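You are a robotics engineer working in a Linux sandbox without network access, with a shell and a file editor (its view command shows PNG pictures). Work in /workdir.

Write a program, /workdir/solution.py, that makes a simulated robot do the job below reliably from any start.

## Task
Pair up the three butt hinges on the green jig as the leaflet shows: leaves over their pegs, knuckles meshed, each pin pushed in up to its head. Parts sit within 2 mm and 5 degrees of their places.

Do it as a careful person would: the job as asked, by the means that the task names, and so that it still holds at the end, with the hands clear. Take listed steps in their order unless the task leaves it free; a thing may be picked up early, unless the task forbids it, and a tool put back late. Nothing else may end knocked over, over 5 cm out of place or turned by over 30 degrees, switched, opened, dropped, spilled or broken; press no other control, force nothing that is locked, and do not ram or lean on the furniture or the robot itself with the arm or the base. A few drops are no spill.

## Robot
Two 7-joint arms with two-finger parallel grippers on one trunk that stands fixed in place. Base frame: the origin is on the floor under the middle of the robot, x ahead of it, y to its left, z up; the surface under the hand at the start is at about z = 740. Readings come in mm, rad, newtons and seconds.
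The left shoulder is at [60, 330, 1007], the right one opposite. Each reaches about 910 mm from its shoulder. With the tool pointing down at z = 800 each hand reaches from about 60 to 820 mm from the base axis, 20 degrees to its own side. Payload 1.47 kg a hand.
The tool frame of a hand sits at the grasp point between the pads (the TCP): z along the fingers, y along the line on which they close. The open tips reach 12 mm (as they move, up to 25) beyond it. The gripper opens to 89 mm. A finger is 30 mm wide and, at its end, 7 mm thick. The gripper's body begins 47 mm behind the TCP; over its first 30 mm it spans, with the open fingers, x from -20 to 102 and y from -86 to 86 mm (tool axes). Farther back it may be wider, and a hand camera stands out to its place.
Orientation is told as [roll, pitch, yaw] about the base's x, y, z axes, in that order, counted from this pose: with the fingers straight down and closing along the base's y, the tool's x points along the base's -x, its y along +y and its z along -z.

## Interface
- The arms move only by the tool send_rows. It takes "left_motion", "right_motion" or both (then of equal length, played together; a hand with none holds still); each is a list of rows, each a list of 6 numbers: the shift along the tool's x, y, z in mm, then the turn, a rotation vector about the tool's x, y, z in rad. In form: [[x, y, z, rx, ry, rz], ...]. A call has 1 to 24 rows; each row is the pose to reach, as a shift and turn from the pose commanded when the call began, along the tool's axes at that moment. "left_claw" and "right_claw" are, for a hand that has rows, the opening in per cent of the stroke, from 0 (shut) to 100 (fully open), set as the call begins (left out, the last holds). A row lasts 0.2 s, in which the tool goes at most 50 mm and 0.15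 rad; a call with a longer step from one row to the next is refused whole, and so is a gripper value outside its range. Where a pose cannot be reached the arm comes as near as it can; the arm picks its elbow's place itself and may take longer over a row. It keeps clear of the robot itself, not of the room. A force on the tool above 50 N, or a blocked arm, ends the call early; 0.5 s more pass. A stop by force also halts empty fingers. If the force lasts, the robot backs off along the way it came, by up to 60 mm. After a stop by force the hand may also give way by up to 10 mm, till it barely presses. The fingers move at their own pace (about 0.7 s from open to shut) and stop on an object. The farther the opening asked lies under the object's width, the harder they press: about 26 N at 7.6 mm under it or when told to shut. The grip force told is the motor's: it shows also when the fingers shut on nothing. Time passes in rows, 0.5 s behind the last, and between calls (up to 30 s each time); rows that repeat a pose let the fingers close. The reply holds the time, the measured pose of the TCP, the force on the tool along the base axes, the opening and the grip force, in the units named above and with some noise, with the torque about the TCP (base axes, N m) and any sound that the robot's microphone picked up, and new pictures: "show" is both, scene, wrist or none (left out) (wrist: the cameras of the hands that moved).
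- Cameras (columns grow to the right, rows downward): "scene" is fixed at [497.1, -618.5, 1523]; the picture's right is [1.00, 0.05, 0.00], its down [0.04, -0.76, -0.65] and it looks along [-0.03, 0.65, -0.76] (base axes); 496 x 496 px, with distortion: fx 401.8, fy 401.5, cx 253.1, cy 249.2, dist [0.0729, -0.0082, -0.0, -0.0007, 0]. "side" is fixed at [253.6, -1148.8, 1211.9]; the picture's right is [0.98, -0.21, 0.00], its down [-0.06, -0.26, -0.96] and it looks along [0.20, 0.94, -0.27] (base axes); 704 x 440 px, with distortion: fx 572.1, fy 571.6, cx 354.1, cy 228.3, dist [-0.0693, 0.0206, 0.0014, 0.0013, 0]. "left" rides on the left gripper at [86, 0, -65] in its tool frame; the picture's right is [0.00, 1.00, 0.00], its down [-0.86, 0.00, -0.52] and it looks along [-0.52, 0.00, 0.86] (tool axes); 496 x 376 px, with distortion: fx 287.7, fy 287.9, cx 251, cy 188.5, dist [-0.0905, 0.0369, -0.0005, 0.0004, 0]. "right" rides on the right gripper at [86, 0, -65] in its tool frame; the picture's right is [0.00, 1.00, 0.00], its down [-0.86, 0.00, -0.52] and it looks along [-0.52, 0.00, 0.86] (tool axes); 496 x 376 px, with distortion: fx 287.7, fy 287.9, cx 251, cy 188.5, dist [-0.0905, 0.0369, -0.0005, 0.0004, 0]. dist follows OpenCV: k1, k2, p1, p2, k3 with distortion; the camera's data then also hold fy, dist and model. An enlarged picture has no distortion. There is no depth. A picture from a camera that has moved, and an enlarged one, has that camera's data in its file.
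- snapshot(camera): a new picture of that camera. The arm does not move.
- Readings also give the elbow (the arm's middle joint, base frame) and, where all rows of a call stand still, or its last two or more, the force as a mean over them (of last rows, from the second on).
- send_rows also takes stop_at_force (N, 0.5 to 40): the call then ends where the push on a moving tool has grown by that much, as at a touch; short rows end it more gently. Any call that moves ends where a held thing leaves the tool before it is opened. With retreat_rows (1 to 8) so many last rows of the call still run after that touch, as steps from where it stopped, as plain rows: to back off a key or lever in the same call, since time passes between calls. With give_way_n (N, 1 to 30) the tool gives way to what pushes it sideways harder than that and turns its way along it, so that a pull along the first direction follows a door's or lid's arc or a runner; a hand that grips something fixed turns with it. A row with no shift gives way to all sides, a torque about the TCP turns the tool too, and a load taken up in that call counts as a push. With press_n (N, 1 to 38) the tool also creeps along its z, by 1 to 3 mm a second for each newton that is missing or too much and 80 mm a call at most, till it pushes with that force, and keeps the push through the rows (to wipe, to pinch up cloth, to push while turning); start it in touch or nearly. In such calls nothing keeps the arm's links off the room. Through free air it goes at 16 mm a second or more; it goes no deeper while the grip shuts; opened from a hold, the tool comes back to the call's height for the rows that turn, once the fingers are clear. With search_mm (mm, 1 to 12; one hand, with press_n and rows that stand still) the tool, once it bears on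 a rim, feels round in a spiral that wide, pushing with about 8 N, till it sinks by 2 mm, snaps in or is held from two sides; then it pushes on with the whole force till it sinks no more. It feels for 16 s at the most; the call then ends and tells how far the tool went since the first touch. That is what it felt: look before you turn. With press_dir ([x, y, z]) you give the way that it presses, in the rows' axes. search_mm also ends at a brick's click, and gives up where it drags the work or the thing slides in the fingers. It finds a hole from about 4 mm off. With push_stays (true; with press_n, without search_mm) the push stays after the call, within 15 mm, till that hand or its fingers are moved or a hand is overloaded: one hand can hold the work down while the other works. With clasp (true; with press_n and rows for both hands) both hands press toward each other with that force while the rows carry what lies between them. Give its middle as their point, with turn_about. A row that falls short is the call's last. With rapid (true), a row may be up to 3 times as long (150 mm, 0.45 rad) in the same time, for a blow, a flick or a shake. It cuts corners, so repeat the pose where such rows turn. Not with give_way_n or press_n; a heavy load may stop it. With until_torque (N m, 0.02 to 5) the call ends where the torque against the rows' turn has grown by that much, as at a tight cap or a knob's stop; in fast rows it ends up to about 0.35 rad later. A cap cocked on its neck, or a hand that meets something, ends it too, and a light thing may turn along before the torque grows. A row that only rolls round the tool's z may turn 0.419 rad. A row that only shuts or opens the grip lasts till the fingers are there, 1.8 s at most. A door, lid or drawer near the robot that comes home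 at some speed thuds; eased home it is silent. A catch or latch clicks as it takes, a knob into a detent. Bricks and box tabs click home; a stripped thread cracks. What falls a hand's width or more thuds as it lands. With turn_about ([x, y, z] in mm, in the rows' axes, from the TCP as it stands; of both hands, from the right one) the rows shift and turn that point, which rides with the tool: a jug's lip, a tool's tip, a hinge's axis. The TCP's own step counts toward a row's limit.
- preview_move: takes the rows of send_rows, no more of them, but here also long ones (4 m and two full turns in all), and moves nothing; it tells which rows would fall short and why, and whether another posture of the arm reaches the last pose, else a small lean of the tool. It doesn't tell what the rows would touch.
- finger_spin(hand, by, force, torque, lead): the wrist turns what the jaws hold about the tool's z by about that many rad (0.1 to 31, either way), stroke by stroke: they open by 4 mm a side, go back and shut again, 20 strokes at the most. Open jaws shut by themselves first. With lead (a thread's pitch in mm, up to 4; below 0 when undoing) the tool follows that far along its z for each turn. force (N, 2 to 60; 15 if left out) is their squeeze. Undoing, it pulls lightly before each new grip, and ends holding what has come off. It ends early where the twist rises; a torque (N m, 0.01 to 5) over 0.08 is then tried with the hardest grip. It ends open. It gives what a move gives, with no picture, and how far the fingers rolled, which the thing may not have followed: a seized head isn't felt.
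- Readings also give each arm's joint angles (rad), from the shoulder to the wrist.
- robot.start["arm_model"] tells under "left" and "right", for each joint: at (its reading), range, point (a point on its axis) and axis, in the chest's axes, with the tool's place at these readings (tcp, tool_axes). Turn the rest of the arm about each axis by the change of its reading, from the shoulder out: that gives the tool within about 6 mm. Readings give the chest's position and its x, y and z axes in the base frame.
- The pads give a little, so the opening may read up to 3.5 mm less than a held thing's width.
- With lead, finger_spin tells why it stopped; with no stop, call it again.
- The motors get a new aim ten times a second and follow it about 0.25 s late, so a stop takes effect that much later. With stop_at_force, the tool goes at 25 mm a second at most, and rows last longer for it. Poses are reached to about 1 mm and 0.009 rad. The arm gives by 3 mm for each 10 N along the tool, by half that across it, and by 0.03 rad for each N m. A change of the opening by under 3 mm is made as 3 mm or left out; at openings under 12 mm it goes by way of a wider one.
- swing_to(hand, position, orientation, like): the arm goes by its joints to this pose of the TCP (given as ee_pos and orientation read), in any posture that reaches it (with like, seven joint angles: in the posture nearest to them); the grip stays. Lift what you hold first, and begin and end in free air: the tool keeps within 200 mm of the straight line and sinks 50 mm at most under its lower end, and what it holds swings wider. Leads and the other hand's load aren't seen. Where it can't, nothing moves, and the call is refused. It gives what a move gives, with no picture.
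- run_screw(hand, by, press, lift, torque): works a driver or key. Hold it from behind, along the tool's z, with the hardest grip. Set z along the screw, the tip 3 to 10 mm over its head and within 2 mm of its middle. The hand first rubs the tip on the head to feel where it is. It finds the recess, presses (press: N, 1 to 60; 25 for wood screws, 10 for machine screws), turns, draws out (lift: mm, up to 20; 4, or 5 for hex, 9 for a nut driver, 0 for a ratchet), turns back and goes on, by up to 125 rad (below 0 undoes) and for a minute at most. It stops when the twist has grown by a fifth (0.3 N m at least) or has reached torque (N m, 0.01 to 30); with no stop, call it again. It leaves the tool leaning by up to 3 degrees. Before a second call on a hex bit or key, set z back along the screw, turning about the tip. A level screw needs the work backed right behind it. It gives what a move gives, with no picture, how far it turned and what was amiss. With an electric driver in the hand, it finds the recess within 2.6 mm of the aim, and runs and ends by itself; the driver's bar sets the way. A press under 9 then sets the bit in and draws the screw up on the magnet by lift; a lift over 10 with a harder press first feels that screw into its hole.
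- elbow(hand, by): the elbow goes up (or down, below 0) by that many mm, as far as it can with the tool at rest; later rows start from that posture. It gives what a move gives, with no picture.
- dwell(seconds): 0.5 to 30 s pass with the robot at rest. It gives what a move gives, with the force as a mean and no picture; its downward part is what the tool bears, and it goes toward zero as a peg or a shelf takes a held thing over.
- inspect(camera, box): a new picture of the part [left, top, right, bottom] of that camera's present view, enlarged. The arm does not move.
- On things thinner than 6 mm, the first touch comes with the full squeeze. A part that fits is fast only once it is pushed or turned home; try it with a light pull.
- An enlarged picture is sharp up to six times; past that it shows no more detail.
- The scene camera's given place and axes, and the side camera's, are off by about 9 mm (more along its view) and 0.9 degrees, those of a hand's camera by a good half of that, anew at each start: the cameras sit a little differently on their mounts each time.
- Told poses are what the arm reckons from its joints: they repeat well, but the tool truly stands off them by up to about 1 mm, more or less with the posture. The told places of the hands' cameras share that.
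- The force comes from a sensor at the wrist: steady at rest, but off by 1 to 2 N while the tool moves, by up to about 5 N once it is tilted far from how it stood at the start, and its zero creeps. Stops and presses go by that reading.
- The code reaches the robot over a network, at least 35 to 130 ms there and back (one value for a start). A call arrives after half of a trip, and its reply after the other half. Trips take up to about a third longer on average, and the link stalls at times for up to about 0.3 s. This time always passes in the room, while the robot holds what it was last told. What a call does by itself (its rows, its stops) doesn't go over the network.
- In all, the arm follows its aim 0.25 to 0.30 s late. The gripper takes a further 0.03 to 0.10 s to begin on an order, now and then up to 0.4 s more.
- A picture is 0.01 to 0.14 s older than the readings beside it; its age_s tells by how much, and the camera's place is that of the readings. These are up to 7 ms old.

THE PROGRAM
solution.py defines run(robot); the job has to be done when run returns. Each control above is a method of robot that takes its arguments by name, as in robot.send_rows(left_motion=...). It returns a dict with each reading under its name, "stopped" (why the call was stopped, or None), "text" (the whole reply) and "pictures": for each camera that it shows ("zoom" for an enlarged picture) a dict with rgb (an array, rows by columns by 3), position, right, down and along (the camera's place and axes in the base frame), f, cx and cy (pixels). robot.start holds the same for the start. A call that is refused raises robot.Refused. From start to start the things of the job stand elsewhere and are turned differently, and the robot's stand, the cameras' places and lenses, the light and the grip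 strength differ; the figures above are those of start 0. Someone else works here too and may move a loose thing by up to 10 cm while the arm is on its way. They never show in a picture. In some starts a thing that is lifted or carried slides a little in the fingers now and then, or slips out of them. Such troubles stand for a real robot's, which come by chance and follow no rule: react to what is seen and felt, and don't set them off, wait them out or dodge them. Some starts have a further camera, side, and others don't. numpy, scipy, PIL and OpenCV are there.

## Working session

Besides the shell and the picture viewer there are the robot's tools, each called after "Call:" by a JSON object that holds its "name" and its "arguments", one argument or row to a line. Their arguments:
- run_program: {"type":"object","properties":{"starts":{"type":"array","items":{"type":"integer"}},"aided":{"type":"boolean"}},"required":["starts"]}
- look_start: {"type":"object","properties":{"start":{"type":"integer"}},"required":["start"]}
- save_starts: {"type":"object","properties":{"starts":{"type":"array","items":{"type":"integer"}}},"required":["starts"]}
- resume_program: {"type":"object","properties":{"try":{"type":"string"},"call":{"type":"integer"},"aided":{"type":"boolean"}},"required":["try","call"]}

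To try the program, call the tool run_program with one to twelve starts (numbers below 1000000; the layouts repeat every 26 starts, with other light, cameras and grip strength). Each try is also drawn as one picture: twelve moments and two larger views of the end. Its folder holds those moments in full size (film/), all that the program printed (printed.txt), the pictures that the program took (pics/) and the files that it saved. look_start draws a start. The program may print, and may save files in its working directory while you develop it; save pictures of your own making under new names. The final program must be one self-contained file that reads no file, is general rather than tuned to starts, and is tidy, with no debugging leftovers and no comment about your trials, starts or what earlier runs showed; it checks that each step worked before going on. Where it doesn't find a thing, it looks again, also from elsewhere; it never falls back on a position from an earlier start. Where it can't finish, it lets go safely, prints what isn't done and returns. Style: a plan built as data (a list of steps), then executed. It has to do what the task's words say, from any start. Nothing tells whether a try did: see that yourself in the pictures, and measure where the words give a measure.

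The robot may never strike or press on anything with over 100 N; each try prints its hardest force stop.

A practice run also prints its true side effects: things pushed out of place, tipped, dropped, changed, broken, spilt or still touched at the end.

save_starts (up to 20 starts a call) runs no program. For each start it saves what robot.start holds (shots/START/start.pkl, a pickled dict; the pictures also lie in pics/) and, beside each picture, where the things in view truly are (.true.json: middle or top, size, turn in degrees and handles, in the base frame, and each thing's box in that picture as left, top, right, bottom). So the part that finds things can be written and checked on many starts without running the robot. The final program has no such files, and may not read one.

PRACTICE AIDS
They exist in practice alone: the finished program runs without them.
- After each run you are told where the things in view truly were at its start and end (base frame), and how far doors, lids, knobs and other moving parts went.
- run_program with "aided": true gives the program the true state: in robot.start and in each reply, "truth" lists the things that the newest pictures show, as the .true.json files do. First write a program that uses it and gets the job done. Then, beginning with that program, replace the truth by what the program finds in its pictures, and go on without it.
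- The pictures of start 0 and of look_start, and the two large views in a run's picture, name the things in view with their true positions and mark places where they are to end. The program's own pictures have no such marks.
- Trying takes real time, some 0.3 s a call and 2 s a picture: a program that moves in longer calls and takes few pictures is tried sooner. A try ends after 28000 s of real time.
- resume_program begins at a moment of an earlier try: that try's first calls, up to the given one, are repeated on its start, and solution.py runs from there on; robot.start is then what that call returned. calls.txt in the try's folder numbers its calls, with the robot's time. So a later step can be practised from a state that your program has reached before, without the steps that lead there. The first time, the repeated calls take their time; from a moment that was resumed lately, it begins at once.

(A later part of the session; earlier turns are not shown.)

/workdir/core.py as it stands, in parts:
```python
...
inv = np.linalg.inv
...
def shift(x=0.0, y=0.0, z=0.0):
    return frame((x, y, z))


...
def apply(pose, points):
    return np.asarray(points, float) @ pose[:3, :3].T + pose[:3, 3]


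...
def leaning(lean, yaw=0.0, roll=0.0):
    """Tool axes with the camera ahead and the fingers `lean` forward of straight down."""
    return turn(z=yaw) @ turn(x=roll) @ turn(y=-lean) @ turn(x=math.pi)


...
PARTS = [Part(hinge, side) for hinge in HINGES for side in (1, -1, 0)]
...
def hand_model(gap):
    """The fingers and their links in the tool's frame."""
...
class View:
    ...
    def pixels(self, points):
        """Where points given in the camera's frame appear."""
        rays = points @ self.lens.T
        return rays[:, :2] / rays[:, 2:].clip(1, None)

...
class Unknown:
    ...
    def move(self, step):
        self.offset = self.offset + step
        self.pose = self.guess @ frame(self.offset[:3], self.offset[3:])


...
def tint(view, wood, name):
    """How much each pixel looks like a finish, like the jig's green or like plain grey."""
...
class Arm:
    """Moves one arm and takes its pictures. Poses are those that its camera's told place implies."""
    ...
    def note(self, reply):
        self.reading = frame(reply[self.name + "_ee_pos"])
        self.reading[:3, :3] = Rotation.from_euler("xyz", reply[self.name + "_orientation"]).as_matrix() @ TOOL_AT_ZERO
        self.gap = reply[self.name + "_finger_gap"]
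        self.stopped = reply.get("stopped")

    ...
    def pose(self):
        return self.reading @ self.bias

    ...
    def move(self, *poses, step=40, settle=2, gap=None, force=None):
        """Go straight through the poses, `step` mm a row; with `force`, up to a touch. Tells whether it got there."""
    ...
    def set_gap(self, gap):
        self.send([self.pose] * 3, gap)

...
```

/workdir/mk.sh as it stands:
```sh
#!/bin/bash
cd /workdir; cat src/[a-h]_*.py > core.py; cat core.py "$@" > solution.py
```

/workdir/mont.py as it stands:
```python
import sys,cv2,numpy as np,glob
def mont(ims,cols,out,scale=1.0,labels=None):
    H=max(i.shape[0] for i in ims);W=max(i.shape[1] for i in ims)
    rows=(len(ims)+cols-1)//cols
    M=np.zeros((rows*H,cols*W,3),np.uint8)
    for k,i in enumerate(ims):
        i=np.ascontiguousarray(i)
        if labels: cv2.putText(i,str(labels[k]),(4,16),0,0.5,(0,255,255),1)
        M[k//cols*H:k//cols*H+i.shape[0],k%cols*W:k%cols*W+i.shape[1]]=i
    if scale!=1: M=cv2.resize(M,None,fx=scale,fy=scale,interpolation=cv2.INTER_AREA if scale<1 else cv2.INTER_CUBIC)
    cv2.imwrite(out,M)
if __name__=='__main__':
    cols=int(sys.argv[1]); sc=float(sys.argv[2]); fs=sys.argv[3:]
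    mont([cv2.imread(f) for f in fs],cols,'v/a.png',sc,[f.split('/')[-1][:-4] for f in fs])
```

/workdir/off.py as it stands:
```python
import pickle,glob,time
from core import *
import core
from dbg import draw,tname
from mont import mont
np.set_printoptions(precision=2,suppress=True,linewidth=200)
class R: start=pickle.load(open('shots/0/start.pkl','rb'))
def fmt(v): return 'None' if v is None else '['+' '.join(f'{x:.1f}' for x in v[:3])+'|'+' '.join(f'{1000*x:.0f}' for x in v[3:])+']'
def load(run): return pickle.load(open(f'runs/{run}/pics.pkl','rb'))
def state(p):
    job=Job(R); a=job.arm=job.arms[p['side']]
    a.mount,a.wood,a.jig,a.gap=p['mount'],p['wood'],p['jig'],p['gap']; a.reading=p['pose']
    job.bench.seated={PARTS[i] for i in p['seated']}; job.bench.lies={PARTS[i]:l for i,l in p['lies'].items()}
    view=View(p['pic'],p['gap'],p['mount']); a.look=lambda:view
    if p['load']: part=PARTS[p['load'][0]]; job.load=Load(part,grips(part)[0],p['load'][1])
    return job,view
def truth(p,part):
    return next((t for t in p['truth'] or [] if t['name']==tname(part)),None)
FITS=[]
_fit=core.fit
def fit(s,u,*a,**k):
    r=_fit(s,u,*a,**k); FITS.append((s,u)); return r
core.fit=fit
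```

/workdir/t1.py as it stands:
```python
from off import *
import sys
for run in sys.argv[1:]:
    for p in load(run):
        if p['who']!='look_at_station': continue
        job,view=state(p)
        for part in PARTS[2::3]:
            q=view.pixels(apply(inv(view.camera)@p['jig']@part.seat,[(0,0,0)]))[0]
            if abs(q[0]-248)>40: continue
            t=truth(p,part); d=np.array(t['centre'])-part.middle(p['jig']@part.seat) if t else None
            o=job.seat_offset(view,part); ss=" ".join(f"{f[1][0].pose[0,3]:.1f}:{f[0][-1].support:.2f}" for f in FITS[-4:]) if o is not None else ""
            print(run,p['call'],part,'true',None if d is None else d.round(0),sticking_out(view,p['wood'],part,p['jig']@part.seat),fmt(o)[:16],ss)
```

View /workdir/runs/019_start2/film.png

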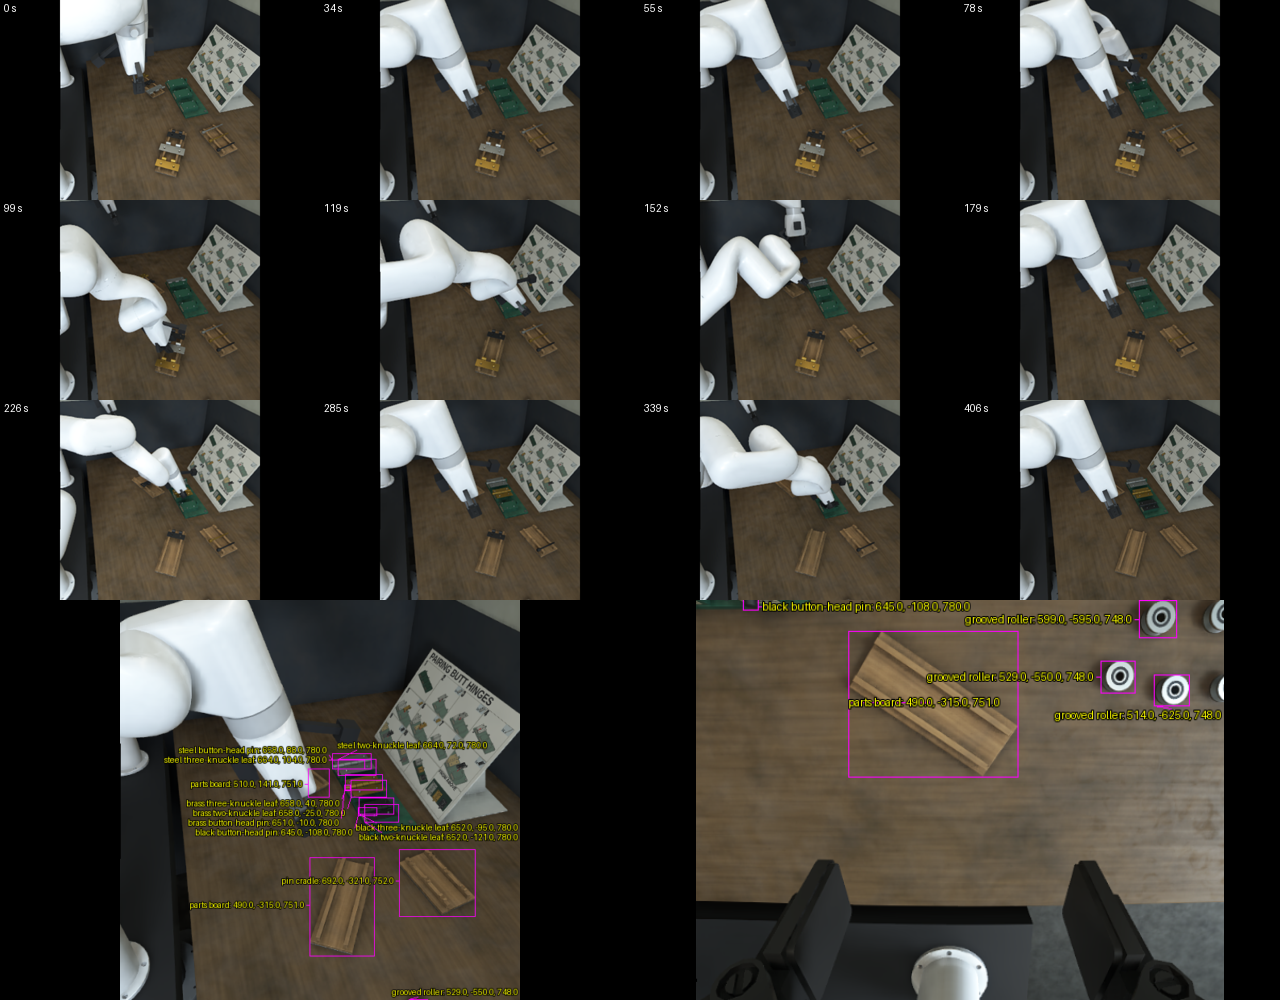

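```bash
cd /workdir && grep -v "^   f" runs/019_start1/dev.txt | sed -n '/lay the brass three/,/SETBACK c178/p' | cut -c1-210 | tail -42; echo; grep -v "^   f" runs/019_start0/dev.txt | sed -n '/push the black pin/,/SETBACK c259/p' | cut -c1-200 | head -16;  grep -v "^   f" runs/019_start4/dev.txt | grep -B6 "SETBACK c172\|SETBACK c263" | cut -c1-200; python3 t1.py 019_start0 019_start4 | cut -c1-130
```

```text
SETBACK c236 lay the brass three-knuckle leaf over its pegs : Setback it is not to be seen
== lay the brass three-knuckle leaf over its pegs call 236 t 380.3
  RECOG c242 brass three-knuckle leaf q 0.19 (810 -7 783 h89 p-1 r10) truth-est [-33.4   9.7  -1.2] yaw -86 tilt 16
  RECOG c248 brass three-knuckle leaf q 0.46 (761 27 776 h-177 p2 r16) truth-est [  0.8 -12.1   3.8] yaw 180 tilt 16
  RECOG c252 brass three-knuckle leaf q 0.51 (761 27 776 h-177 p1 r17) truth-est [  0.7 -12.3   3.6] yaw 180 tilt 16
  RECOG c256 brass three-knuckle leaf q 0.41 (764 -50 775 h2 p-0 r2) truth-est [-0.8 38.8  8.2] yaw 1 tilt 16
  RECOG c260 brass three-knuckle leaf q 0.41 (764 -50 773 h1 p-1 r11) truth-est [-0.8 39.9  8.3] yaw 2 tilt 16
SETBACK c282 lay the brass three-knuckle leaf over its pegs : Setback it is not to be seen
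== lay the brass three-knuckle leaf over its pegs call 282 t 459.2
  RECOG c288 brass three-knuckle leaf q 0.20 (811 -6 783 h90 p-2 r7) truth-est [-34.    9.2  -1. ] yaw -87 tilt 16
  RECOG c294 brass three-knuckle leaf q 0.48 (761 27 777 h-177 p1 r17) truth-est [  0.8 -12.2   3.6] yaw -180 tilt 16
  RECOG c298 brass three-knuckle leaf q 0.44 (761 28 777 h-177 p1 r15) truth-est [  0.7 -12.    3.4] yaw 180 tilt 16
  RECOG c302 brass three-knuckle leaf q 0.45 (764 -50 781 h2 p-1 r-12) truth-est [-0.5 37.5  6.6] yaw 1 tilt 16
  RECOG c306 brass three-knuckle leaf q 0.39 (764 -50 774 h2 p-1 r8) truth-est [-0.8 39.4  7.7] yaw 1 tilt 16
  RECOG c312 brass three-knuckle leaf q 0.57 (762 28 778 h-177 p0 r9) truth-est [  0.3 -11.8   3.8] yaw 180 tilt 16
  RECOG c316 brass three-knuckle leaf q 0.45 (761 28 778 h-177 p2 r11) truth-est [  0.6 -11.6   2.9] yaw 180 tilt 16
SETBACK c336 lay the brass three-knuckle leaf over its pegs : Setback it is not to be seen
== lay the brass three-knuckle leaf over its pegs call 336 t 553.4
  RECOG c342 brass three-knuckle leaf q 0.22 (825 -8 762 h90 p-0 r-0) truth-est [-47.8  11.   22. ] yaw -87 tilt 16
  RECOG c348 brass three-knuckle leaf q 0.42 (761 27 777 h-177 p1 r14) truth-est [  0.8 -12.    3.6] yaw 180 tilt 16
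  RECOG c352 brass three-knuckle leaf q 0.46 (761 27 778 h-177 p2 r14) truth-est [  0.6 -11.8   3. ] yaw -180 tilt 16
  RECOG c356 brass three-knuckle leaf q 0.44 (762 28 775 h-177 p1 r16) truth-est [  0.6 -12.2   5.4] yaw 180 tilt 16
  RECOG c360 brass three-knuckle leaf q 0.45 (762 27 777 h-177 p1 r15) truth-est [  0.6 -12.    3.1] yaw 180 tilt 16
  RECOG c366 brass three-knuckle leaf q 0.29 (713 -24 778 h-90 p-0 r-1) truth-est [35.8 26.8  6. ] yaw 93 tilt 16
SETBACK c386 lay the brass three-knuckle leaf over its pegs : Setback it is not to be seen
== lay the brass three-knuckle leaf over its pegs call 386 t 640.1
  RECOG c392 brass three-knuckle leaf q 0.21 (826 -9 762 h91 p0 r0) truth-est [-48.5  11.9  22.5] yaw -88 tilt 16
  RECOG c398 brass three-knuckle leaf q 0.41 (762 27 777 h-177 p1 r15) truth-est [  0.7 -11.9   3.6] yaw -180 tilt 16
  RECOG c402 brass three-knuckle leaf q 0.46 (761 27 777 h-177 p1 r15) truth-est [  0.8 -12.1   3.8] yaw 180 tilt 16
  RECOG c406 brass three-knuckle leaf q 0.48 (764 -50 781 h2 p-1 r-13) truth-est [-0.4 37.6  6. ] yaw 1 tilt 16
  RECOG c410 brass three-knuckle leaf q 0.41 (764 -50 773 h2 p-1 r10) truth-est [-0.6 39.7  8.2] yaw 1 tilt 16
  RECOG c416 brass three-knuckle leaf q 0.25 (712 -24 780 h-90 p3 r-1) truth-est [36.  26.5  4.2] yaw 93 tilt 16
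SETBACK c436 lay the brass three-knuckle leaf over its pegs : Setback it is not to be seen
== lay the brass three-knuckle leaf over its pegs call 436 t 724.8
  RECOG c442 brass three-knuckle leaf q 0.16 (822 -10 766 h91 p1 r8) truth-est [-45.3  13.4  16.3] yaw -88 tilt 16
  RECOG c448 brass three-knuckle leaf q 0.39 (761 27 777 h-177 p1 r16) truth-est [  0.7 -11.9   3.8] yaw -180 tilt 16
  RECOG c452 brass three-knuckle leaf q 0.45 (764 -50 781 h2 p-1 r-11) truth-est [-0.1 37.6  5.9] yaw 1 tilt 16
  RECOG c456 brass three-knuckle leaf q 0.39 (764 -50 774 h1 p-1 r7) truth-est [-0.6 39.4  8. ] yaw 2 tilt 16
  RECOG c464 brass three-knuckle leaf q 0.32 (761 -46 788 h1 p-5 r-1) truth-est [ 1.9 34.7 -3.7] yaw 2 tilt 16
SETBACK c482 lay the brass three-knuckle leaf over its pegs : Setback it is not to be seen
END calls 483 t 804.8 cpu 234
FINAL 0.9 0.9 0.9 55.5 55.3 16.8 350.9 113.5 246.5

== push the black pin in up to its head call 229 t 354.5
  RECOG c233 black pin q 0.94 (638 -258 766 h-4 p0 r-0) truth-est [ 1.9 -0.7 -0.9] yaw 0 tilt 11
  GRIP right True #0 lean 0.75 roll 0.00 spare 10 room 821
   c237 grasp r [ 621.1 -257.3  785.5] err [-0.3 -0.1 0.6|-0 3 3] F [-0.4, -1.1, 1.0] gap 22.8  
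   c238 gap 12.9 F [-0.4, -0.7, 1.1] 
  HELD c244 [-0.2 -0.3 -2.1|3 10 7] sups 88 80 82 truth-est [ 1.8 -0.4  0.2] yaw -1 tilt 11 
  HELD c247 [0.1 -0.0 1.9|1 35 -0] sups 90 83 86 truth-est [ 1.4  0.  -1.3] yaw -1 tilt 11 
  HELD c250 [-0.0 0.0 -0.4|-2 -3 -1] sups 93 86 87 truth-est [ 1.3 -0.5 -0.4] yaw 0 tilt 11 
   c251 enter_pin r [527.2 -57.8 800.6] err [-0.4 -0.4 0.2|0 -2 1] F [-0.5, -1.0, 0.9] gap 12.9  
   c252 push_home r [586.7 -57.  800.3] err [0.1 0.5 -0.2|-1 -2 2] F [-0.5, -1.0, 0.5] gap 12.9  
   c253 push_home r [594.9 -57.2 800.4] err [-1.7 0.3 -0.1|7 1 -6] F [-5.0, -1.5, 1.9] gap 12.9  
   c255 gap 23.4 F [-0.3, -1.0, 1.2] 
  SEAT c259 black three-knuckle leaf [0.5 -0.7 -0.5|-28 -12 5] truth-est [ 1.2 -0.3  0.3] yaw 1 tilt 0
  SEAT c259 black two-knuckle leaf [-0.0 0.2 0.4|-15 1 1] truth-est [ 1.2 -0.   0.2] yaw -0 tilt 0
  SEAT c259 black pin False truth-est [ 2.1 -0.2  0.3] yaw -0 tilt 10
SETBACK c259 push the black pin in up to its head : Setback the black pin is not in its place
   c165 push_home r [638.8 -60.1 800.9] err [0.1 -0.1 0.7|-5 1 -4] F [-0.7, -1.2, -1.2] gap 12.8  
   c166 push_home r [646.8 -60.2 800. ] err [-1.9 -0.2 -0.2|4 1 3] F [-3.0, -1.4, -0.9] gap 12.8  
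   c168 gap 23.5 F [-0.1, -0.8, -0.1] 
  SEAT c172 brass three-knuckle leaf [0.2 -0.1 -0.3|12 13 8] truth-est [-0.4  0.8 -0. ] yaw 0 tilt 0
  SEAT c172 brass two-knuckle leaf [0.2 -0.1 -0.5|-11 8 -6] truth-est [-0.4 -0.2 -0. ] yaw -0 tilt 0
  SEAT c172 brass pin False truth-est [-0.4  0.3 -0. ] yaw -0 tilt 12
SETBACK c172 push the brass pin in up to its head : Setback the brass pin is not in its place
--
   c256 push_home r [ 638.3 -158.6  798.2] err [-0.3 -0.2 -0.3|9 0 1] F [-0.8, -0.8, 0.1] gap 12.8  
   c257 push_home r [ 647.  -158.4  798.4] err [-1.6 0.0 -0.1|-5 -4 -2] F [-3.3, -1.1, 1.3] gap 12.8  
   c259 gap 23.5 F [-0.5, -1.2, -0.1] 
  SEAT c263 black three-knuckle leaf [0.4 -0.4 -0.5|-27 -14 6] truth-est [-0.5  0.6 -0.4] yaw -0 tilt 0
  SEAT c263 black two-knuckle leaf [-0.1 -0.2 -0.3|-26 1 -1] truth-est [-0.7  0.6 -0.3] yaw -0 tilt 0
  SEAT c263 black pin False truth-est [-0.7  0.6 -0.4] yaw -0 tilt 10
SETBACK c263 push the black pin in up to its head : Setback the black pin is not in its place
019_start0 52 steel pin true [  34. -301.  -13.] 1 None 
019_start0 76 steel pin true [  35. -300.  -15.] 0 None 
019_start0 106 steel pin true [ 1. -0.  0.] 13 [0.4 0.2 0.0|0 0 -0.1:0.30 0.4:0.48 0.5:0.46 1.0:0.26
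019_start0 130 brass pin true [  30. -253.  -14.] 0 None 
019_start0 154 brass pin true [  31. -253.  -17.] 0 None 
019_start0 181 brass pin true [ 2. -1. -1.] 11 [0.9 -0.1 -0.0|0 0.9:0.86 1.1:0.75 2.8:0.64 3.8:0.65
019_start0 205 black pin true [  26. -204.  -15.] 0 None 
019_start0 229 black pin true [  28. -204.  -15.] 0 None 
019_start0 259 black pin true [ 3. -0. -0.] 59 None 
019_start0 261 black pin true [ 2. -0.  0.] 61 None 
019_start0 344 black pin true [ 2. -0.  1.] 12 [0.0 -0.3 -0.0|0 -1.1:0.61 0.0:0.83 0.3:0.68 1.5:0.57
019_start0 355 black pin true [ 0. -0.  1.] 13 [0.1 -0.3 0.0|0  0.1:0.87 0.3:0.75 1.5:0.54 2.7:0.45
019_start0 357 steel pin true [ 0. -0.  0.] 13 [0.2 0.1 0.0|0 0 -0.0:0.50 0.1:0.49 0.2:0.58 2.1:0.24
019_start0 359 brass pin true [ 1. -0.  1.] 10 [0.9 -0.1 -0.0|0 0.9:0.81 1.1:0.77 2.5:0.49 3.3:0.49
019_start4 46 steel pin true [ -35. -321.  -14.] 0 None 
019_start4 70 steel pin true [ -36. -321.  -16.] 0 None 
019_start4 97 steel pin true [-0.  0. -1.] 12 [0.5 0.0 0.0|0 0 -1.2:0.16 0.5:0.45 0.5:0.41 2.1:0.14
019_start4 121 brass pin true [ -13. -271.  -14.] 0 None 
019_start4 145 brass pin true [ -14. -272.  -15.] 0 None 
019_start4 172 brass pin true [-0.  0. -0.] 0 None 
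019_start4 174 brass pin true [-0.  0. -0.] 11 [0.9 0.1 -0.0|0  0.9:0.79 1.1:0.70 2.7:0.52 3.9:0.48
019_start4 185 brass pin true [-1.  0. -0.] 11 [1.2 -0.0 0.0|-0 1.2:0.66 2.6:0.57 3.6:0.54 4.9:0.57
019_start4 209 black pin true [  11. -220.  -14.] 1 None 
019_start4 236 black pin true [  10. -221.  -15.] 0 None 
019_start4 263 black pin true [-0.  1. -0.] 60 None 
019_start4 265 black pin true [-1.  1. -0.] 30 None 
019_start4 348 black pin true [-0.  1.  0.] 13 [0.1 -0.1 0.0|0  -1.1:0.66 0.1:0.92 0.1:0.55 1.6:0.69
019_start4 359 black pin true [1. 1. 1.] 13 [0.1 -0.3 0.0|-0 -1.0:0.69 0.1:0.89 0.1:0.87 1.6:0.63
019_start4 361 steel pin true [1. 1. 0.] 11 [0.3 0.1 0.0|-0  -0.0:0.30 0.2:0.45 0.3:0.48 1.9:0.19
019_start4 363 brass pin true [-1.  0.  1.] 13 [0.2 0.0 -0.0|-0 0.2:0.96 0.9:0.88 1.2:0.73 2.6:0.54
```

```bash
cd /workdir && grep -v "^   f" runs/019_start1/dev.txt | sed -n '/call 1[0-9][0-9] t/,/SETBACK c178/p' | cut -c1-200 | sed -n '1,45p' | tail -32; cat > t5.py <<'E'
from off import *
import sys
rows=[]
for run,call in (('019_start0',259),('019_start0',344),('019_start4',172),('019_start4',174),('019_start4',263),('019_start4',265)):
    p=next(p for p in load(run) if p['call']==call); job,view=state(p)
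    part=PARTS[5 if call in(172,174) else 8]
    c=view.pixels(apply(inv(view.camera)@p['jig']@part.seat,[(-20,0,0)]))[0].astype(int)
    box=np.s_[c[1]-90:c[1]+70,c[0]-55:c[0]+55]
    rows.append(np.vstack([view.image[box][...,::-1],np.dstack([255*tint(view,p['wood'],part.hinge.finish)[box]]*3)]))
cv2.imwrite('v/a.png',cv2.resize(np.hstack(rows).astype('uint8'),None,fx=2,fy=2,interpolation=cv2.INTER_CUBIC))
E
python3 t5.py
```

```text
   c144 grasp r [ 526.5 -312.5  786.4] err [0.1 -0.3 -0.1|1 -2 3] F [0.5, -0.3, 0.3] gap 51.6  
   c145 gap 41.1 F [0.4, -0.3, 0.5] 
  HELD c149 [0.5 -0.2 0.8|-1 11 5] sups 89 65 61 truth-est [0.3 0.5 0.1] yaw -0 tilt 0 
  HELD c151 [0.0 -0.0 0.1|-3 2 -0] sups 86 62 62 truth-est [0.2 0.5 0.2] yaw 0 tilt 0 
   c152 lower_leaf r [694.6 -28.  802.1] err [0.3 -0.2 0.8|3 -0 3] F [0.2, -0.1, 0.1] gap 41.1  
   SLIDE c153 release brass two-knuckle leaf [-1.  1. -5.] tilt 0 -> 0 at [708.0, -24.0, 780.0] gap 52.5
   c153 gap 52.5 F [0.2, -0.2, 0.3] 
  SEAT c157 brass three-knuckle leaf [0.0 0.1 -0.6|5 -1 4] truth-est [-0.5  0.7 -0.8] yaw 0 tilt 0
  SEAT c157 brass two-knuckle leaf [-0.2 0.0 -1.0|-4 -4 -1] truth-est [-0.4  0.7 -0.7] yaw 0 tilt 0
== push the brass pin in up to its head call 157 t 248.1
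  RECOG c161 brass pin q 1.02 (702 -301 765 h0 p-0 r-0) truth-est [-0.1  0.1 -0.4] yaw -0 tilt 11
  GRIP right True #0 lean 0.75 roll 0.00 spare 10 room 841
   c165 grasp r [ 685.4 -301.3  784.7] err [-0.1 0.1 0.1|2 2 1] F [0.5, -0.2, 0.5] gap 23.1  
   c166 gap 12.9 F [0.5, -0.2, 0.5] 
  HELD c172 [0.0 -0.1 0.5|-2 -5 1] sups 92 89 86 truth-est [ 0.6  0.2 -1.3] yaw 0 tilt 11 
  HELD c175 [0.0 0.0 -0.1|0 -1 -1] sups 95 87 86 truth-est [-0.2  0.8 -0.4] yaw 0 tilt 11 
   c176 enter_pin r [568.9  -9.6 799.3] err [1.0 0.1 -0.4|-2 2 -2] F [0.4, -0.5, 0.3] gap 12.9  
   SLIDE c177 carry brass button-head pin [-22.2   0.4  -1.1] tilt 11 -> 12 at [654.0, -10.0, 779.0] gap 6.0
   c177 push_home r [622.3 -10.  800. ] err [-16.6 -0.2 0.1|-1 -10 0] F [-0.9, -0.9, 0.7] gap 6.0 stopped in row 17 (right hand): the force on the tool changed by as much as was asked; the SHORT
SETBACK c178 push the brass pin in up to its head : Setback it slipped out of the fingers
== push the brass pin in up to its head call 178 t 284.4
   TRUTH c179 brass three-knuckle leaf [708.0, 5.0, 781.0] 90.0 -> [709.0, 0.0, 801.0] 93.0 tilt 41
   TRUTH c179 brass two-knuckle leaf [708.0, -24.0, 780.0] -90.0 -> [708.0, -21.0, 801.0] -94.0 tilt 45
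   TRUTH c179 brass button-head pin [654.0, -10.0, 779.0] -90.0 -> [654.0, -11.0, 813.0] -90.0 tilt 12
   TRUTH c180 brass three-knuckle leaf [709.0, 0.0, 801.0] 93.0 -> [708.0, 0.0, 792.0] 86.0 tilt 21
   TRUTH c180 brass two-knuckle leaf [708.0, -21.0, 801.0] -94.0 -> [707.0, -25.0, 791.0] -90.0 tilt 25
   TRUTH c180 brass button-head pin [654.0, -11.0, 813.0] -90.0 -> [651.0, -10.0, 795.0] -91.0 tilt 14
  SEAT c181 brass pin [-54.4 0.2 -0.0|0 0 -3] truth-est [-50.4  -0.   14.4] yaw -1 tilt 14
  GRIP right True #0 lean 0.75 roll 0.00 spare 10 room 550
   c185 grasp r [593.1  -7.6 800.6] err [-0.4 0.5 0.4|5 0 0] F [0.3, -0.3, 0.6] gap 23.1  
   c186 gap 12.9 F [0.3, -0.4, 0.6] 
   TRUTH c187 brass three-knuckle leaf [708.0, 0.0, 792.0] 85.0 -> [752.0, 2.0, 792.0] 87.0 tilt 23
```

View /workdir/v/a.png

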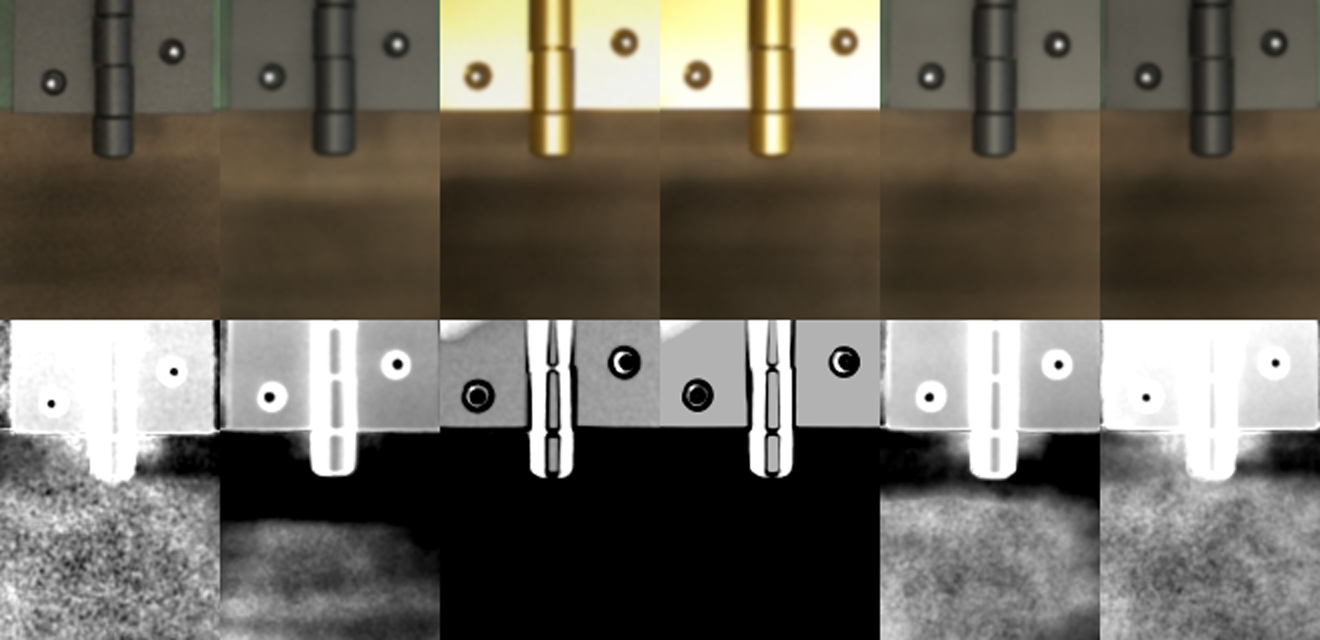

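```bash
cd /workdir && cat > src/x1.py <<'E'

def run(robot):
    np.set_printoptions(precision=1,suppress=True,linewidth=200)
    arm=Arm(robot,'right',-1); p0=arm.pose
    def rep(tag):
        r=robot.dwell(seconds=0.5); arm.note(r); t={x['name']:x for x in robot.snapshot(camera='right')['truth']}
        print(tag,arm.pose[:3,3],'F',r['right_force'],'T',r['right_ft_torque'],'grip',r['right_grip_force'],arm.gap,[ (t[n]['centre'],t[n]['tilt']) for n in t if 'brass' in n])
    rep('0')
    for x in range(4,44,3):
        arm.move(shift(x-1)@p0,step=3,force=10,settle=0); rep(x)
E
./mk.sh src/x1.py
```

```text
(no output)
```

Call:
{"name": "resume_program", "arguments": {
  "try": "019_start1",
  "call": 176,
  "aided": true
}}

```text
start 1: the program ran to its end; ended at 309 s after 44 calls; force stops 0; side effects: bh brass pin is still touched; picture: runs/020_start1/film.png
truly, at the start (base frame, mm): steel three-knuckle leaf middle [543.0, 152.0, 768.0], turned 82.0 degrees; steel two-knuckle leaf middle [578.0, -256.0, 768.0], turned -123.0 degrees; steel button-head pin middle [745.0, -251.0, 765.0], turned -90.0 degrees; brass three-knuckle leaf middle [564.0, 294.0, 768.0], turned 82.0 degrees; brass two-knuckle leaf middle [539.0, -317.0, 768.0], turned -123.0 degrees; brass button-head pin middle [739.0, -301.0, 765.0], turned -90.0 degrees; black three-knuckle leaf middle [554.0, 223.0, 768.0], turned 82.0 degrees; black two-knuckle leaf middle [617.0, -195.0, 768.0], turned -123.0 degrees; black button-head pin middle [733.0, -351.0, 765.0], turned -90.0 degrees; parts board middle [578.0, -256.0, 751.0], turned -123.0 degrees; parts board middle [554.0, 223.0, 751.0], turned -98.0 degrees; pin cradle middle [737.0, -300.0, 752.0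], turned -90.0 degrees; grooved roller middle [579.0, -550.0, 748.0], turned -90.0 degrees; grooved roller middle [649.0, -595.0, 748.0], turned -90.0 degrees; grooved roller middle [564.0, -625.0, 748.0], turned -90.0 degrees; black slide block middle [739.0, -605.0, 754.0], turned -90.0 degrees
truly, at the end (base frame, mm): steel three-knuckle leaf middle [714.0, 104.0, 780.0], turned 90.0 degrees; steel two-knuckle leaf middle [714.0, 72.0, 780.0], turned -90.0 degrees; steel button-head pin middle [707.0, 88.0, 780.0], turned -90.0 degrees; brass three-knuckle leaf middle [708.0, 5.0, 781.0], turned 90.0 degrees; brass two-knuckle leaf middle [708.0, -24.0, 780.0], turned -90.0 degrees; brass button-head pin middle [662.0, -10.0, 779.0], turned -90.0 degrees; black three-knuckle leaf middle [554.0, 223.0, 768.0], turned 82.0 degrees; black two-knuckle leaf middle [617.0, -195.0, 768.0], turned -123.0 degrees; black button-head pin middle [733.0, -351.0, 765.0], turned -90.0 degrees; parts board middle [554.0, 223.0, 751.0], turned -98.0 degrees; parts board middle [578.0, -256.0, 751.0], turned -123.0 degrees; pin cradle middle [737.0, -300.0, 752.0], turned -90.0 degrees; leaflet middle [937.0, -78.0, 873.0], turned -95.0 degrees
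0 [568.3  -9.3 798.9] F [0.4, -0.7, 0.3] T [0.04, 0.09, 0.06] grip 22.8 12.9 [([708.0, 5.0, 780.0], 0), ([708.0, -24.0, 780.0], 0), ([623.0, -9.0, 780.0], 11)]
4 [570.8  -9.8 799. ] F [0.3, -0.1, 0.3] T [0.03, 0.09, 0.1] grip 22.9 12.9 [([708.0, 5.0, 780.0], 0), ([708.0, -24.0, 780.0], 0), ([625.0, -10.0, 780.0], 11)]
7 [575.1  -9.5 798.8] F [0.3, -0.5, 0.6] T [0.01, 0.09, 0.04] grip 22.8 12.9 [([708.0, 5.0, 780.0], 0), ([708.0, -24.0, 780.0], 0), ([629.0, -10.0, 780.0], 11)]
10 [577.3  -9.3 798.7] F [0.2, -0.4, 0.3] T [0.0, 0.05, 0.05] grip 23.0 12.9 [([708.0, 5.0, 780.0], 0), ([708.0, -24.0, 780.0], 0), ([631.0, -9.0, 780.0], 11)]
13 [580.7  -9.  799.5] F [0.2, -0.9, 0.2] T [0.03, 0.05, 0.05] grip 23.0 12.9 [([708.0, 5.0, 780.0], 0), ([708.0, -24.0, 780.0], 0), ([635.0, -9.0, 780.0], 12)]
16 [583.7  -9.5 798.5] F [0.0, -0.7, -0.2] T [0.01, 0.1, 0.03] grip 22.9 12.9 [([708.0, 5.0, 780.0], 0), ([708.0, -24.0, 780.0], 0), ([638.0, -9.0, 780.0], 11)]
19 [586.2  -9.4 799.2] F [0.3, -0.2, -0.1] T [0.01, 0.08, 0.07] grip 23.1 12.9 [([708.0, 5.0, 780.0], 0), ([708.0, -25.0, 780.0], 0), ([641.0, -10.0, 780.0], 11)]
22 [589.6  -9.4 799. ] F [0.5, -0.3, 0.8] T [0.02, 0.08, 0.06] grip 22.7 12.9 [([708.0, 5.0, 780.0], 0), ([708.0, -24.0, 780.0], 1), ([642.0, -10.0, 779.0], 11)]
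25 [592.5  -9.2 799.1] F [0.4, -1.0, 0.7] T [0.0, 0.06, 0.02] grip 23.1 12.9 [([708.0, 5.0, 780.0], 0), ([708.0, -24.0, 780.0], 1), ([645.0, -9.0, 779.0], 11)]
28 [595.3  -9.2 799.2] F [-1.0, -0.5, -0.1] T [0.04, 0.14, 0.1] grip 22.6 12.9 [([708.0, 5.0, 780.0], 0), ([708.0, -24.0, 780.0], 1), ([648.0, -10.0, 779.0], 11)]
31 [598.2 -10.1 798.9] F [-1.7, -0.6, 1.6] T [0.0, 0.09, 0.06] grip 23.1 12.9 [([708.0, 5.0, 780.0], 0), ([708.0, -25.0, 780.0], 2), ([651.0, -10.0, 779.0], 11)]
34 [599.1  -9.3 798.5] F [-6.2, -2.2, 3.3] T [-0.03, 0.24, -0.01] grip 23.0 12.9 [([708.0, 5.0, 780.0], 0), ([708.0, -25.0, 781.0], 2), ([651.0, -10.0, 779.0], 11)]
37 [600.2  -9.1 798.5] F [-14.3, -3.9, 5.1] T [-0.03, 0.4, 0.01] grip 23.2 12.9 [([708.0, 5.0, 780.0], 0), ([708.0, -25.0, 781.0], 2), ([652.0, -10.0, 779.0], 11)]
40 [614.6  -9.9 799.9] F [0.0, -0.9, 2.8] T [0.0, 0.02, 0.06] grip 23.2 12.9 [([708.0, 4.0, 781.0], 1), ([708.0, -25.0, 780.0], 1), ([666.0, -10.0, 780.0], 12)]
43 [611.   -9.8 799.8] F [1.1, -1.3, 3.6] T [-0.01, -0.06, 0.0] grip 22.5 12.9 [([708.0, 5.0, 781.0], 1), ([708.0, -24.0, 780.0], 1), ([662.0, -10.0, 779.0], 12)]
```

```bash
cd /workdir && cat > src/x1.py <<'E'

def run(robot):
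    np.set_printoptions(precision=1,suppress=True,linewidth=200)
    arm=Arm(robot,'right',-1); p0=arm.pose
    def rep(tag):
        r=robot.dwell(seconds=0.5); arm.note(r); t={x['name']:x for x in robot.snapshot(camera='right')['truth']}
        print(tag,arm.pose[:3,3],'F',r['right_force'],arm.gap,[ (t[n]['centre'],t[n]['tilt']) for n in t if 'brass' in n],np.round(r['right_joint angles'],2).tolist())
        return t
    arm.move(shift(70)@p0,step=4,force=5,settle=0); rep('held')
    arm.set_gap(24); t=rep('open')
    x=t['brass button-head pin']['centre'][0]-50
    axes=leaning(0.6); c=apply(axes,hand_model(0).corners); tip=c[c[:,0].argmax()]*(1,0,1)
    at=lambda x: shift(*np.array([x,-10,780])-tip)@axes
    arm.move(shift(-25)@arm.pose,step=8); arm.move(at(x-10),gap=0,settle=4); rep('behind')
    for k in (2,5,8,12,20,30,40):
        arm.move(at(x+k),step=3,force=18,settle=0); rep(k)
    arm.move(at(664-13+4),step=2,force=10,settle=0); rep('home')
    arm.move(at(630),step=5); rep('off')
E
./mk.sh src/x1.py
```

```text
(no output)
```

Call:
{"name": "resume_program", "arguments": {
  "try": "019_start1",
  "call": 176,
  "aided": true
}}

```text
start 1: the program ran to its end; ended at 313 s after 37 calls; force stops 0; side effects: none; picture: runs/021_start1/film.png
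truly, at the start (base frame, mm): steel three-knuckle leaf middle [543.0, 152.0, 768.0], turned 82.0 degrees; steel two-knuckle leaf middle [578.0, -256.0, 768.0], turned -123.0 degrees; steel button-head pin middle [745.0, -251.0, 765.0], turned -90.0 degrees; brass three-knuckle leaf middle [564.0, 294.0, 768.0], turned 82.0 degrees; brass two-knuckle leaf middle [539.0, -317.0, 768.0], turned -123.0 degrees; brass button-head pin middle [739.0, -301.0, 765.0], turned -90.0 degrees; black three-knuckle leaf middle [554.0, 223.0, 768.0], turned 82.0 degrees; black two-knuckle leaf middle [617.0, -195.0, 768.0], turned -123.0 degrees; black button-head pin middle [733.0, -351.0, 765.0], turned -90.0 degrees; parts board middle [578.0, -256.0, 751.0], turned -123.0 degrees; parts board middle [554.0, 223.0, 751.0], turned -98.0 degrees; pin cradle middle [737.0, -300.0, 752.0], turned -90.0 degrees; grooved roller middle [579.0, -550.0, 748.0], turned -90.0 degrees; grooved roller middle [649.0, -595.0, 748.0], turned -90.0 degrees; grooved roller middle [564.0, -625.0, 748.0], turned -90.0 degrees; black slide block middle [739.0, -605.0, 754.0], turned -90.0 degrees
truly, at the end (base frame, mm): steel three-knuckle leaf middle [714.0, 104.0, 780.0], turned 90.0 degrees; steel two-knuckle leaf middle [714.0, 72.0, 780.0], turned -90.0 degrees; steel button-head pin middle [707.0, 88.0, 780.0], turned -90.0 degrees; brass three-knuckle leaf middle [708.0, 5.0, 780.0], turned 91.0 degrees; brass two-knuckle leaf middle [708.0, -24.0, 780.0], turned -90.0 degrees; brass button-head pin middle [702.0, -10.0, 780.0], turned -90.0 degrees; black three-knuckle leaf middle [554.0, 223.0, 768.0], turned 82.0 degrees; black two-knuckle leaf middle [617.0, -195.0, 768.0],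 turned -123.0 degrees; black button-head pin middle [733.0, -351.0, 765.0], turned -90.0 degrees; parts board middle [554.0, 223.0, 751.0], turned -98.0 degrees; parts board middle [578.0, -256.0, 751.0], turned -123.0 degrees; pin cradle middle [737.0, -300.0, 752.0], turned -90.0 degrees; leaflet middle [937.0, -78.0, 873.0], turned -95.0 degrees
held [638.   -9.7 799. ] F [0.1, -0.2, 0.6] 12.9 [([708.0, 5.0, 780.0], 0), ([708.0, -24.0, 780.0], 0), ([692.0, -10.0, 780.0], 11)] [1.22, 0.82, -0.77, 1.96, -0.37, -0.06, 1.18]
open [638.1  -9.7 799.1] F [0.2, -0.2, 0.4] 24.0 [([708.0, 5.0, 780.0], 0), ([708.0, -24.0, 780.0], 0), ([692.0, -10.0, 780.0], 11)] [1.2, 0.81, -0.75, 1.95, -0.38, -0.05, 1.17]
behind [606.4  -9.8 790.1] F [0.1, -0.1, 0.3] 0.0 [([708.0, 5.0, 780.0], 0), ([708.0, -24.0, 780.0], 0), ([692.0, -10.0, 780.0], 11)] [1.07, 0.67, -0.56, 1.99, -0.44, 0.09, 1.13]
2 [617.9 -10.1 789.1] F [0.1, -0.3, 0.3] 0.0 [([708.0, 5.0, 780.0], 0), ([708.0, -24.0, 780.0], 0), ([694.0, -10.0, 780.0], 11)] [1.02, 0.69, -0.52, 1.95, -0.43, 0.09, 1.1]
5 [622.2  -9.5 790. ] F [0.1, -0.2, 0.6] 0.0 [([708.0, 5.0, 780.0], 0), ([708.0, -24.0, 780.0], 0), ([699.0, -10.0, 780.0], 11)] [1.0, 0.69, -0.5, 1.93, -0.43, 0.12, 1.08]
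8 [624.3 -10.2 790. ] F [0.3, -0.6, 0.4] 0.0 [([708.0, 5.0, 780.0], 0), ([708.0, -24.0, 780.0], 0), ([701.0, -10.0, 780.0], 11)] [0.98, 0.69, -0.49, 1.92, -0.42, 0.12, 1.07]
12 [625.3  -9.9 789.8] F [-5.9, -1.3, 2.4] 0.0 [([708.0, 5.0, 780.0], 0), ([708.0, -24.0, 780.0], 0), ([701.0, -10.0, 780.0], 11)] [0.99, 0.69, -0.5, 1.92, -0.42, 0.11, 1.08]
20 [625.3  -9.7 789.7] F [-2.4, -1.1, 0.9] 0.0 [([708.0, 5.0, 780.0], 0), ([708.0, -24.0, 780.0], 0), ([702.0, -10.0, 780.0], 11)] [1.0, 0.7, -0.5, 1.92, -0.42, 0.12, 1.08]
30 [625.4  -9.6 789.8] F [-3.4, -1.4, 1.2] 0.0 [([708.0, 5.0, 780.0], 0), ([708.0, -24.0, 780.0], 0), ([702.0, -10.0, 780.0], 11)] [1.0, 0.7, -0.51, 1.92, -0.42, 0.11, 1.08]
40 [625.4  -9.6 789.9] F [-3.8, -1.1, 1.5] 0.0 [([708.0, 5.0, 780.0], 0), ([708.0, -24.0, 780.0], 0), ([702.0, -10.0, 780.0], 12)] [0.99, 0.7, -0.5, 1.92, -0.42, 0.11, 1.08]
home [626.   -9.6 790. ] F [-12.2, -2.6, 4.6] 0.0 [([708.0, 5.0, 780.0], 0), ([708.0, -24.0, 780.0], 0), ([702.0, -10.0, 780.0], 11)] [0.99, 0.7, -0.5, 1.91, -0.41, 0.13, 1.08]
off [609.2 -10.6 790. ] F [0.3, -0.3, 0.3] 0.0 [([708.0, 5.0, 780.0], 0), ([708.0, -24.0, 780.0], 0), ([702.0, -10.0, 780.0], 11)] [1.06, 0.67, -0.55, 1.98, -0.43, 0.08, 1.11]
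```

```bash
cd /workdir && cat > src/x1.py <<'E'

def run(robot):
    np.set_printoptions(precision=1,suppress=True,linewidth=200)
    arm=Arm(robot,'right',-1); p0=arm.pose
    def rep(tag):
        r=robot.dwell(seconds=0.5); arm.note(r); t={x['name']:x for x in robot.snapshot(camera='right')['truth']}
        print(tag,arm.pose[:3,3],'F',r['right_force'],arm.gap,[ (t[n]['centre'],t[n]['tilt']) for n in t if 'brass' in n])
        return t
    for dy,dz in ((0,0),(0,1.2),(0,-.5),(1.2,0),(-1.2,0),(0,2),(0,-1.0),(0,-1.5)):
        p=shift(0,dy,dz)@p0
        arm.move(p,step=4); ok=arm.move(shift(70)@p,step=4,force=5,settle=0); rep(f'held {dy} {dz} {ok}')
        if not ok and dz<-.7: break
        arm.move(p,step=5,force=8)
    arm.set_gap(24); t=rep('open')
    x=t['brass button-head pin']['centre'][0]-50
    axes=leaning(0.6); c=apply(axes,hand_model(0).corners); tip=c[c[:,0].argmax()]*(1,0,1)
    at=lambda x: shift(*np.array([x,-10,780])-tip)@axes
    arm.move(shift(-25)@arm.pose,step=8); arm.move(at(x-10),gap=0,settle=4); rep('behind')
    for k in (2,5,8,12,20,30,40):
        arm.move(at(x+k),step=3,force=18,settle=0); rep(k)
    arm.move(at(664-13+4),step=2,force=10,settle=0); rep('home')
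    arm.move(at(630),step=5); rep('off')
E
./mk.sh src/x1.py
```

```text
(no output)
```

Call:
{"name": "resume_program", "arguments": {
  "try": "019_start1",
  "call": 176,
  "aided": true
}}

```text
start 1: the program ran to its end; ended at 375 s after 68 calls; force stops 0; side effects: none; picture: runs/022_start1/film.png
truly, at the start (base frame, mm): steel three-knuckle leaf middle [543.0, 152.0, 768.0], turned 82.0 degrees; steel two-knuckle leaf middle [578.0, -256.0, 768.0], turned -123.0 degrees; steel button-head pin middle [745.0, -251.0, 765.0], turned -90.0 degrees; brass three-knuckle leaf middle [564.0, 294.0, 768.0], turned 82.0 degrees; brass two-knuckle leaf middle [539.0, -317.0, 768.0], turned -123.0 degrees; brass button-head pin middle [739.0, -301.0, 765.0], turned -90.0 degrees; black three-knuckle leaf middle [554.0, 223.0, 768.0], turned 82.0 degrees; black two-knuckle leaf middle [617.0, -195.0, 768.0], turned -123.0 degrees; black button-head pin middle [733.0, -351.0, 765.0], turned -90.0 degrees; parts board middle [578.0, -256.0, 751.0], turned -123.0 degrees; parts board middle [554.0, 223.0, 751.0], turned -98.0 degrees; pin cradle middle [737.0, -300.0, 752.0], turned -90.0 degrees; grooved roller middle [579.0, -550.0, 748.0], turned -90.0 degrees; grooved roller middle [649.0, -595.0, 748.0], turned -90.0 degrees; grooved roller middle [564.0, -625.0, 748.0], turned -90.0 degrees; black slide block middle [739.0, -605.0, 754.0], turned -90.0 degrees
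truly, at the end (base frame, mm): steel three-knuckle leaf middle [714.0, 104.0, 780.0], turned 90.0 degrees; steel two-knuckle leaf middle [714.0, 72.0, 780.0], turned -90.0 degrees; steel button-head pin middle [707.0, 88.0, 780.0], turned -90.0 degrees; brass three-knuckle leaf middle [708.0, 5.0, 780.0], turned 91.0 degrees; brass two-knuckle leaf middle [708.0, -24.0, 780.0], turned -90.0 degrees; brass button-head pin middle [702.0, -10.0, 780.0], turned -89.0 degrees; black three-knuckle leaf middle [554.0, 223.0, 768.0], turned 82.0 degrees; black two-knuckle leaf middle [617.0, -195.0, 768.0], turned -123.0 degrees; black button-head pin middle [733.0, -351.0, 765.0], turned -90.0 degrees; parts board middle [554.0, 223.0, 751.0], turned -98.0 degrees; parts board middle [578.0, -256.0, 751.0], turned -123.0 degrees; pin cradle middle [737.0, -300.0, 752.0], turned -90.0 degrees; leaflet middle [937.0, -78.0, 873.0], turned -95.0 degrees
held 0 0 True [638.3  -9.  799. ] F [0.5, -0.8, 0.9] 12.9 [([708.0, 5.0, 780.0], 0), ([708.0, -24.0, 780.0], 0), ([693.0, -10.0, 780.0], 11)]
held 0 1.2 True [638.   -9.1 799.8] F [0.2, -0.6, -0.3] 12.9 [([708.0, 5.0, 780.0], 0), ([708.0, -24.0, 780.0], 0), ([692.0, -10.0, 780.0], 11)]
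held 0 -0.5 True [637.9  -9.4 798.9] F [-0.8, -2.7, 3.0] 12.9 [([708.0, 5.0, 780.0], 0), ([708.0, -24.0, 780.0], 0), ([692.0, -10.0, 780.0], 11)]
held 1.2 0 False [635.7  -8.6 799.3] F [0.1, -3.0, 0.8] 12.9 [([708.0, 5.0, 780.0], 0), ([708.0, -24.0, 780.0], 0), ([690.0, -10.0, 780.0], 11)]
held -1.2 0 True [638.9 -10.8 799. ] F [0.4, 1.4, 0.7] 12.9 [([708.0, 4.0, 780.0], 0), ([708.0, -25.0, 780.0], 0), ([693.0, -11.0, 780.0], 11)]
held 0 2 True [639.2  -9.2 801.1] F [0.5, -2.5, -1.4] 12.9 [([708.0, 5.0, 781.0], 1), ([708.0, -25.0, 780.0], 1), ([693.0, -10.0, 781.0], 11)]
held 0 -1.0 False [602.2  -9.5 797.8] F [0.0, -0.2, 0.8] 12.9 [([708.0, 4.0, 780.0], 0), ([708.0, -25.0, 780.0], 0), ([656.0, -10.0, 779.0], 11)]
open [602.2  -9.5 797.8] F [0.3, -0.5, 0.4] 24.0 [([708.0, 4.0, 780.0], 0), ([708.0, -25.0, 780.0], 0), ([656.0, -10.0, 779.0], 11)]
behind [570.5  -9.7 789.8] F [0.3, -0.3, 0.4] 0.0 [([708.0, 4.0, 780.0], 0), ([708.0, -25.0, 780.0], 0), ([656.0, -10.0, 779.0], 11)]
2 [582.3 -10.1 789.9] F [0.1, -0.3, 0.4] 0.0 [([708.0, 4.0, 780.0], 0), ([708.0, -25.0, 780.0], 0), ([659.0, -10.0, 779.0], 11)]
5 [585.8  -9.6 789.9] F [0.0, -0.3, 0.2] 0.0 [([708.0, 5.0, 780.0], 0), ([708.0, -25.0, 780.0], 0), ([662.0, -10.0, 780.0], 11)]
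8 [588.9 -10.3 789.8] F [0.1, -0.3, 0.3] 0.0 [([708.0, 5.0, 780.0], 0), ([708.0, -25.0, 780.0], 0), ([665.0, -10.0, 780.0], 11)]
12 [592.1  -9.8 790.2] F [0.2, -0.3, 0.3] 0.0 [([708.0, 5.0, 780.0], 0), ([708.0, -25.0, 780.0], 0), ([669.0, -10.0, 780.0], 11)]
20 [600.9 -10.1 789.6] F [0.2, -0.2, 0.2] 0.0 [([708.0, 5.0, 780.0], 0), ([708.0, -24.0, 780.0], 0), ([677.0, -10.0, 780.0], 11)]
30 [610.1 -10.2 790.5] F [0.2, -0.1, 0.6] 0.0 [([708.0, 5.0, 780.0], 0), ([708.0, -24.0, 780.0], 0), ([687.0, -10.0, 780.0], 11)]
40 [620.9  -9.8 789.6] F [0.0, -0.2, 0.3] 0.0 [([708.0, 5.0, 780.0], 0), ([708.0, -24.0, 780.0], 0), ([698.0, -10.0, 780.0], 11)]
home [625.5  -9.4 788.8] F [-7.9, -1.8, 1.9] 0.0 [([708.0, 5.0, 780.0], 0), ([708.0, -24.0, 780.0], 0), ([701.0, -10.0, 780.0], 12)]
off [608.8 -10.7 790.9] F [0.3, -0.5, 0.3] 0.0 [([708.0, 5.0, 780.0], 0), ([708.0, -24.0, 780.0], 0), ([702.0, -10.0, 780.0], 9)]
```

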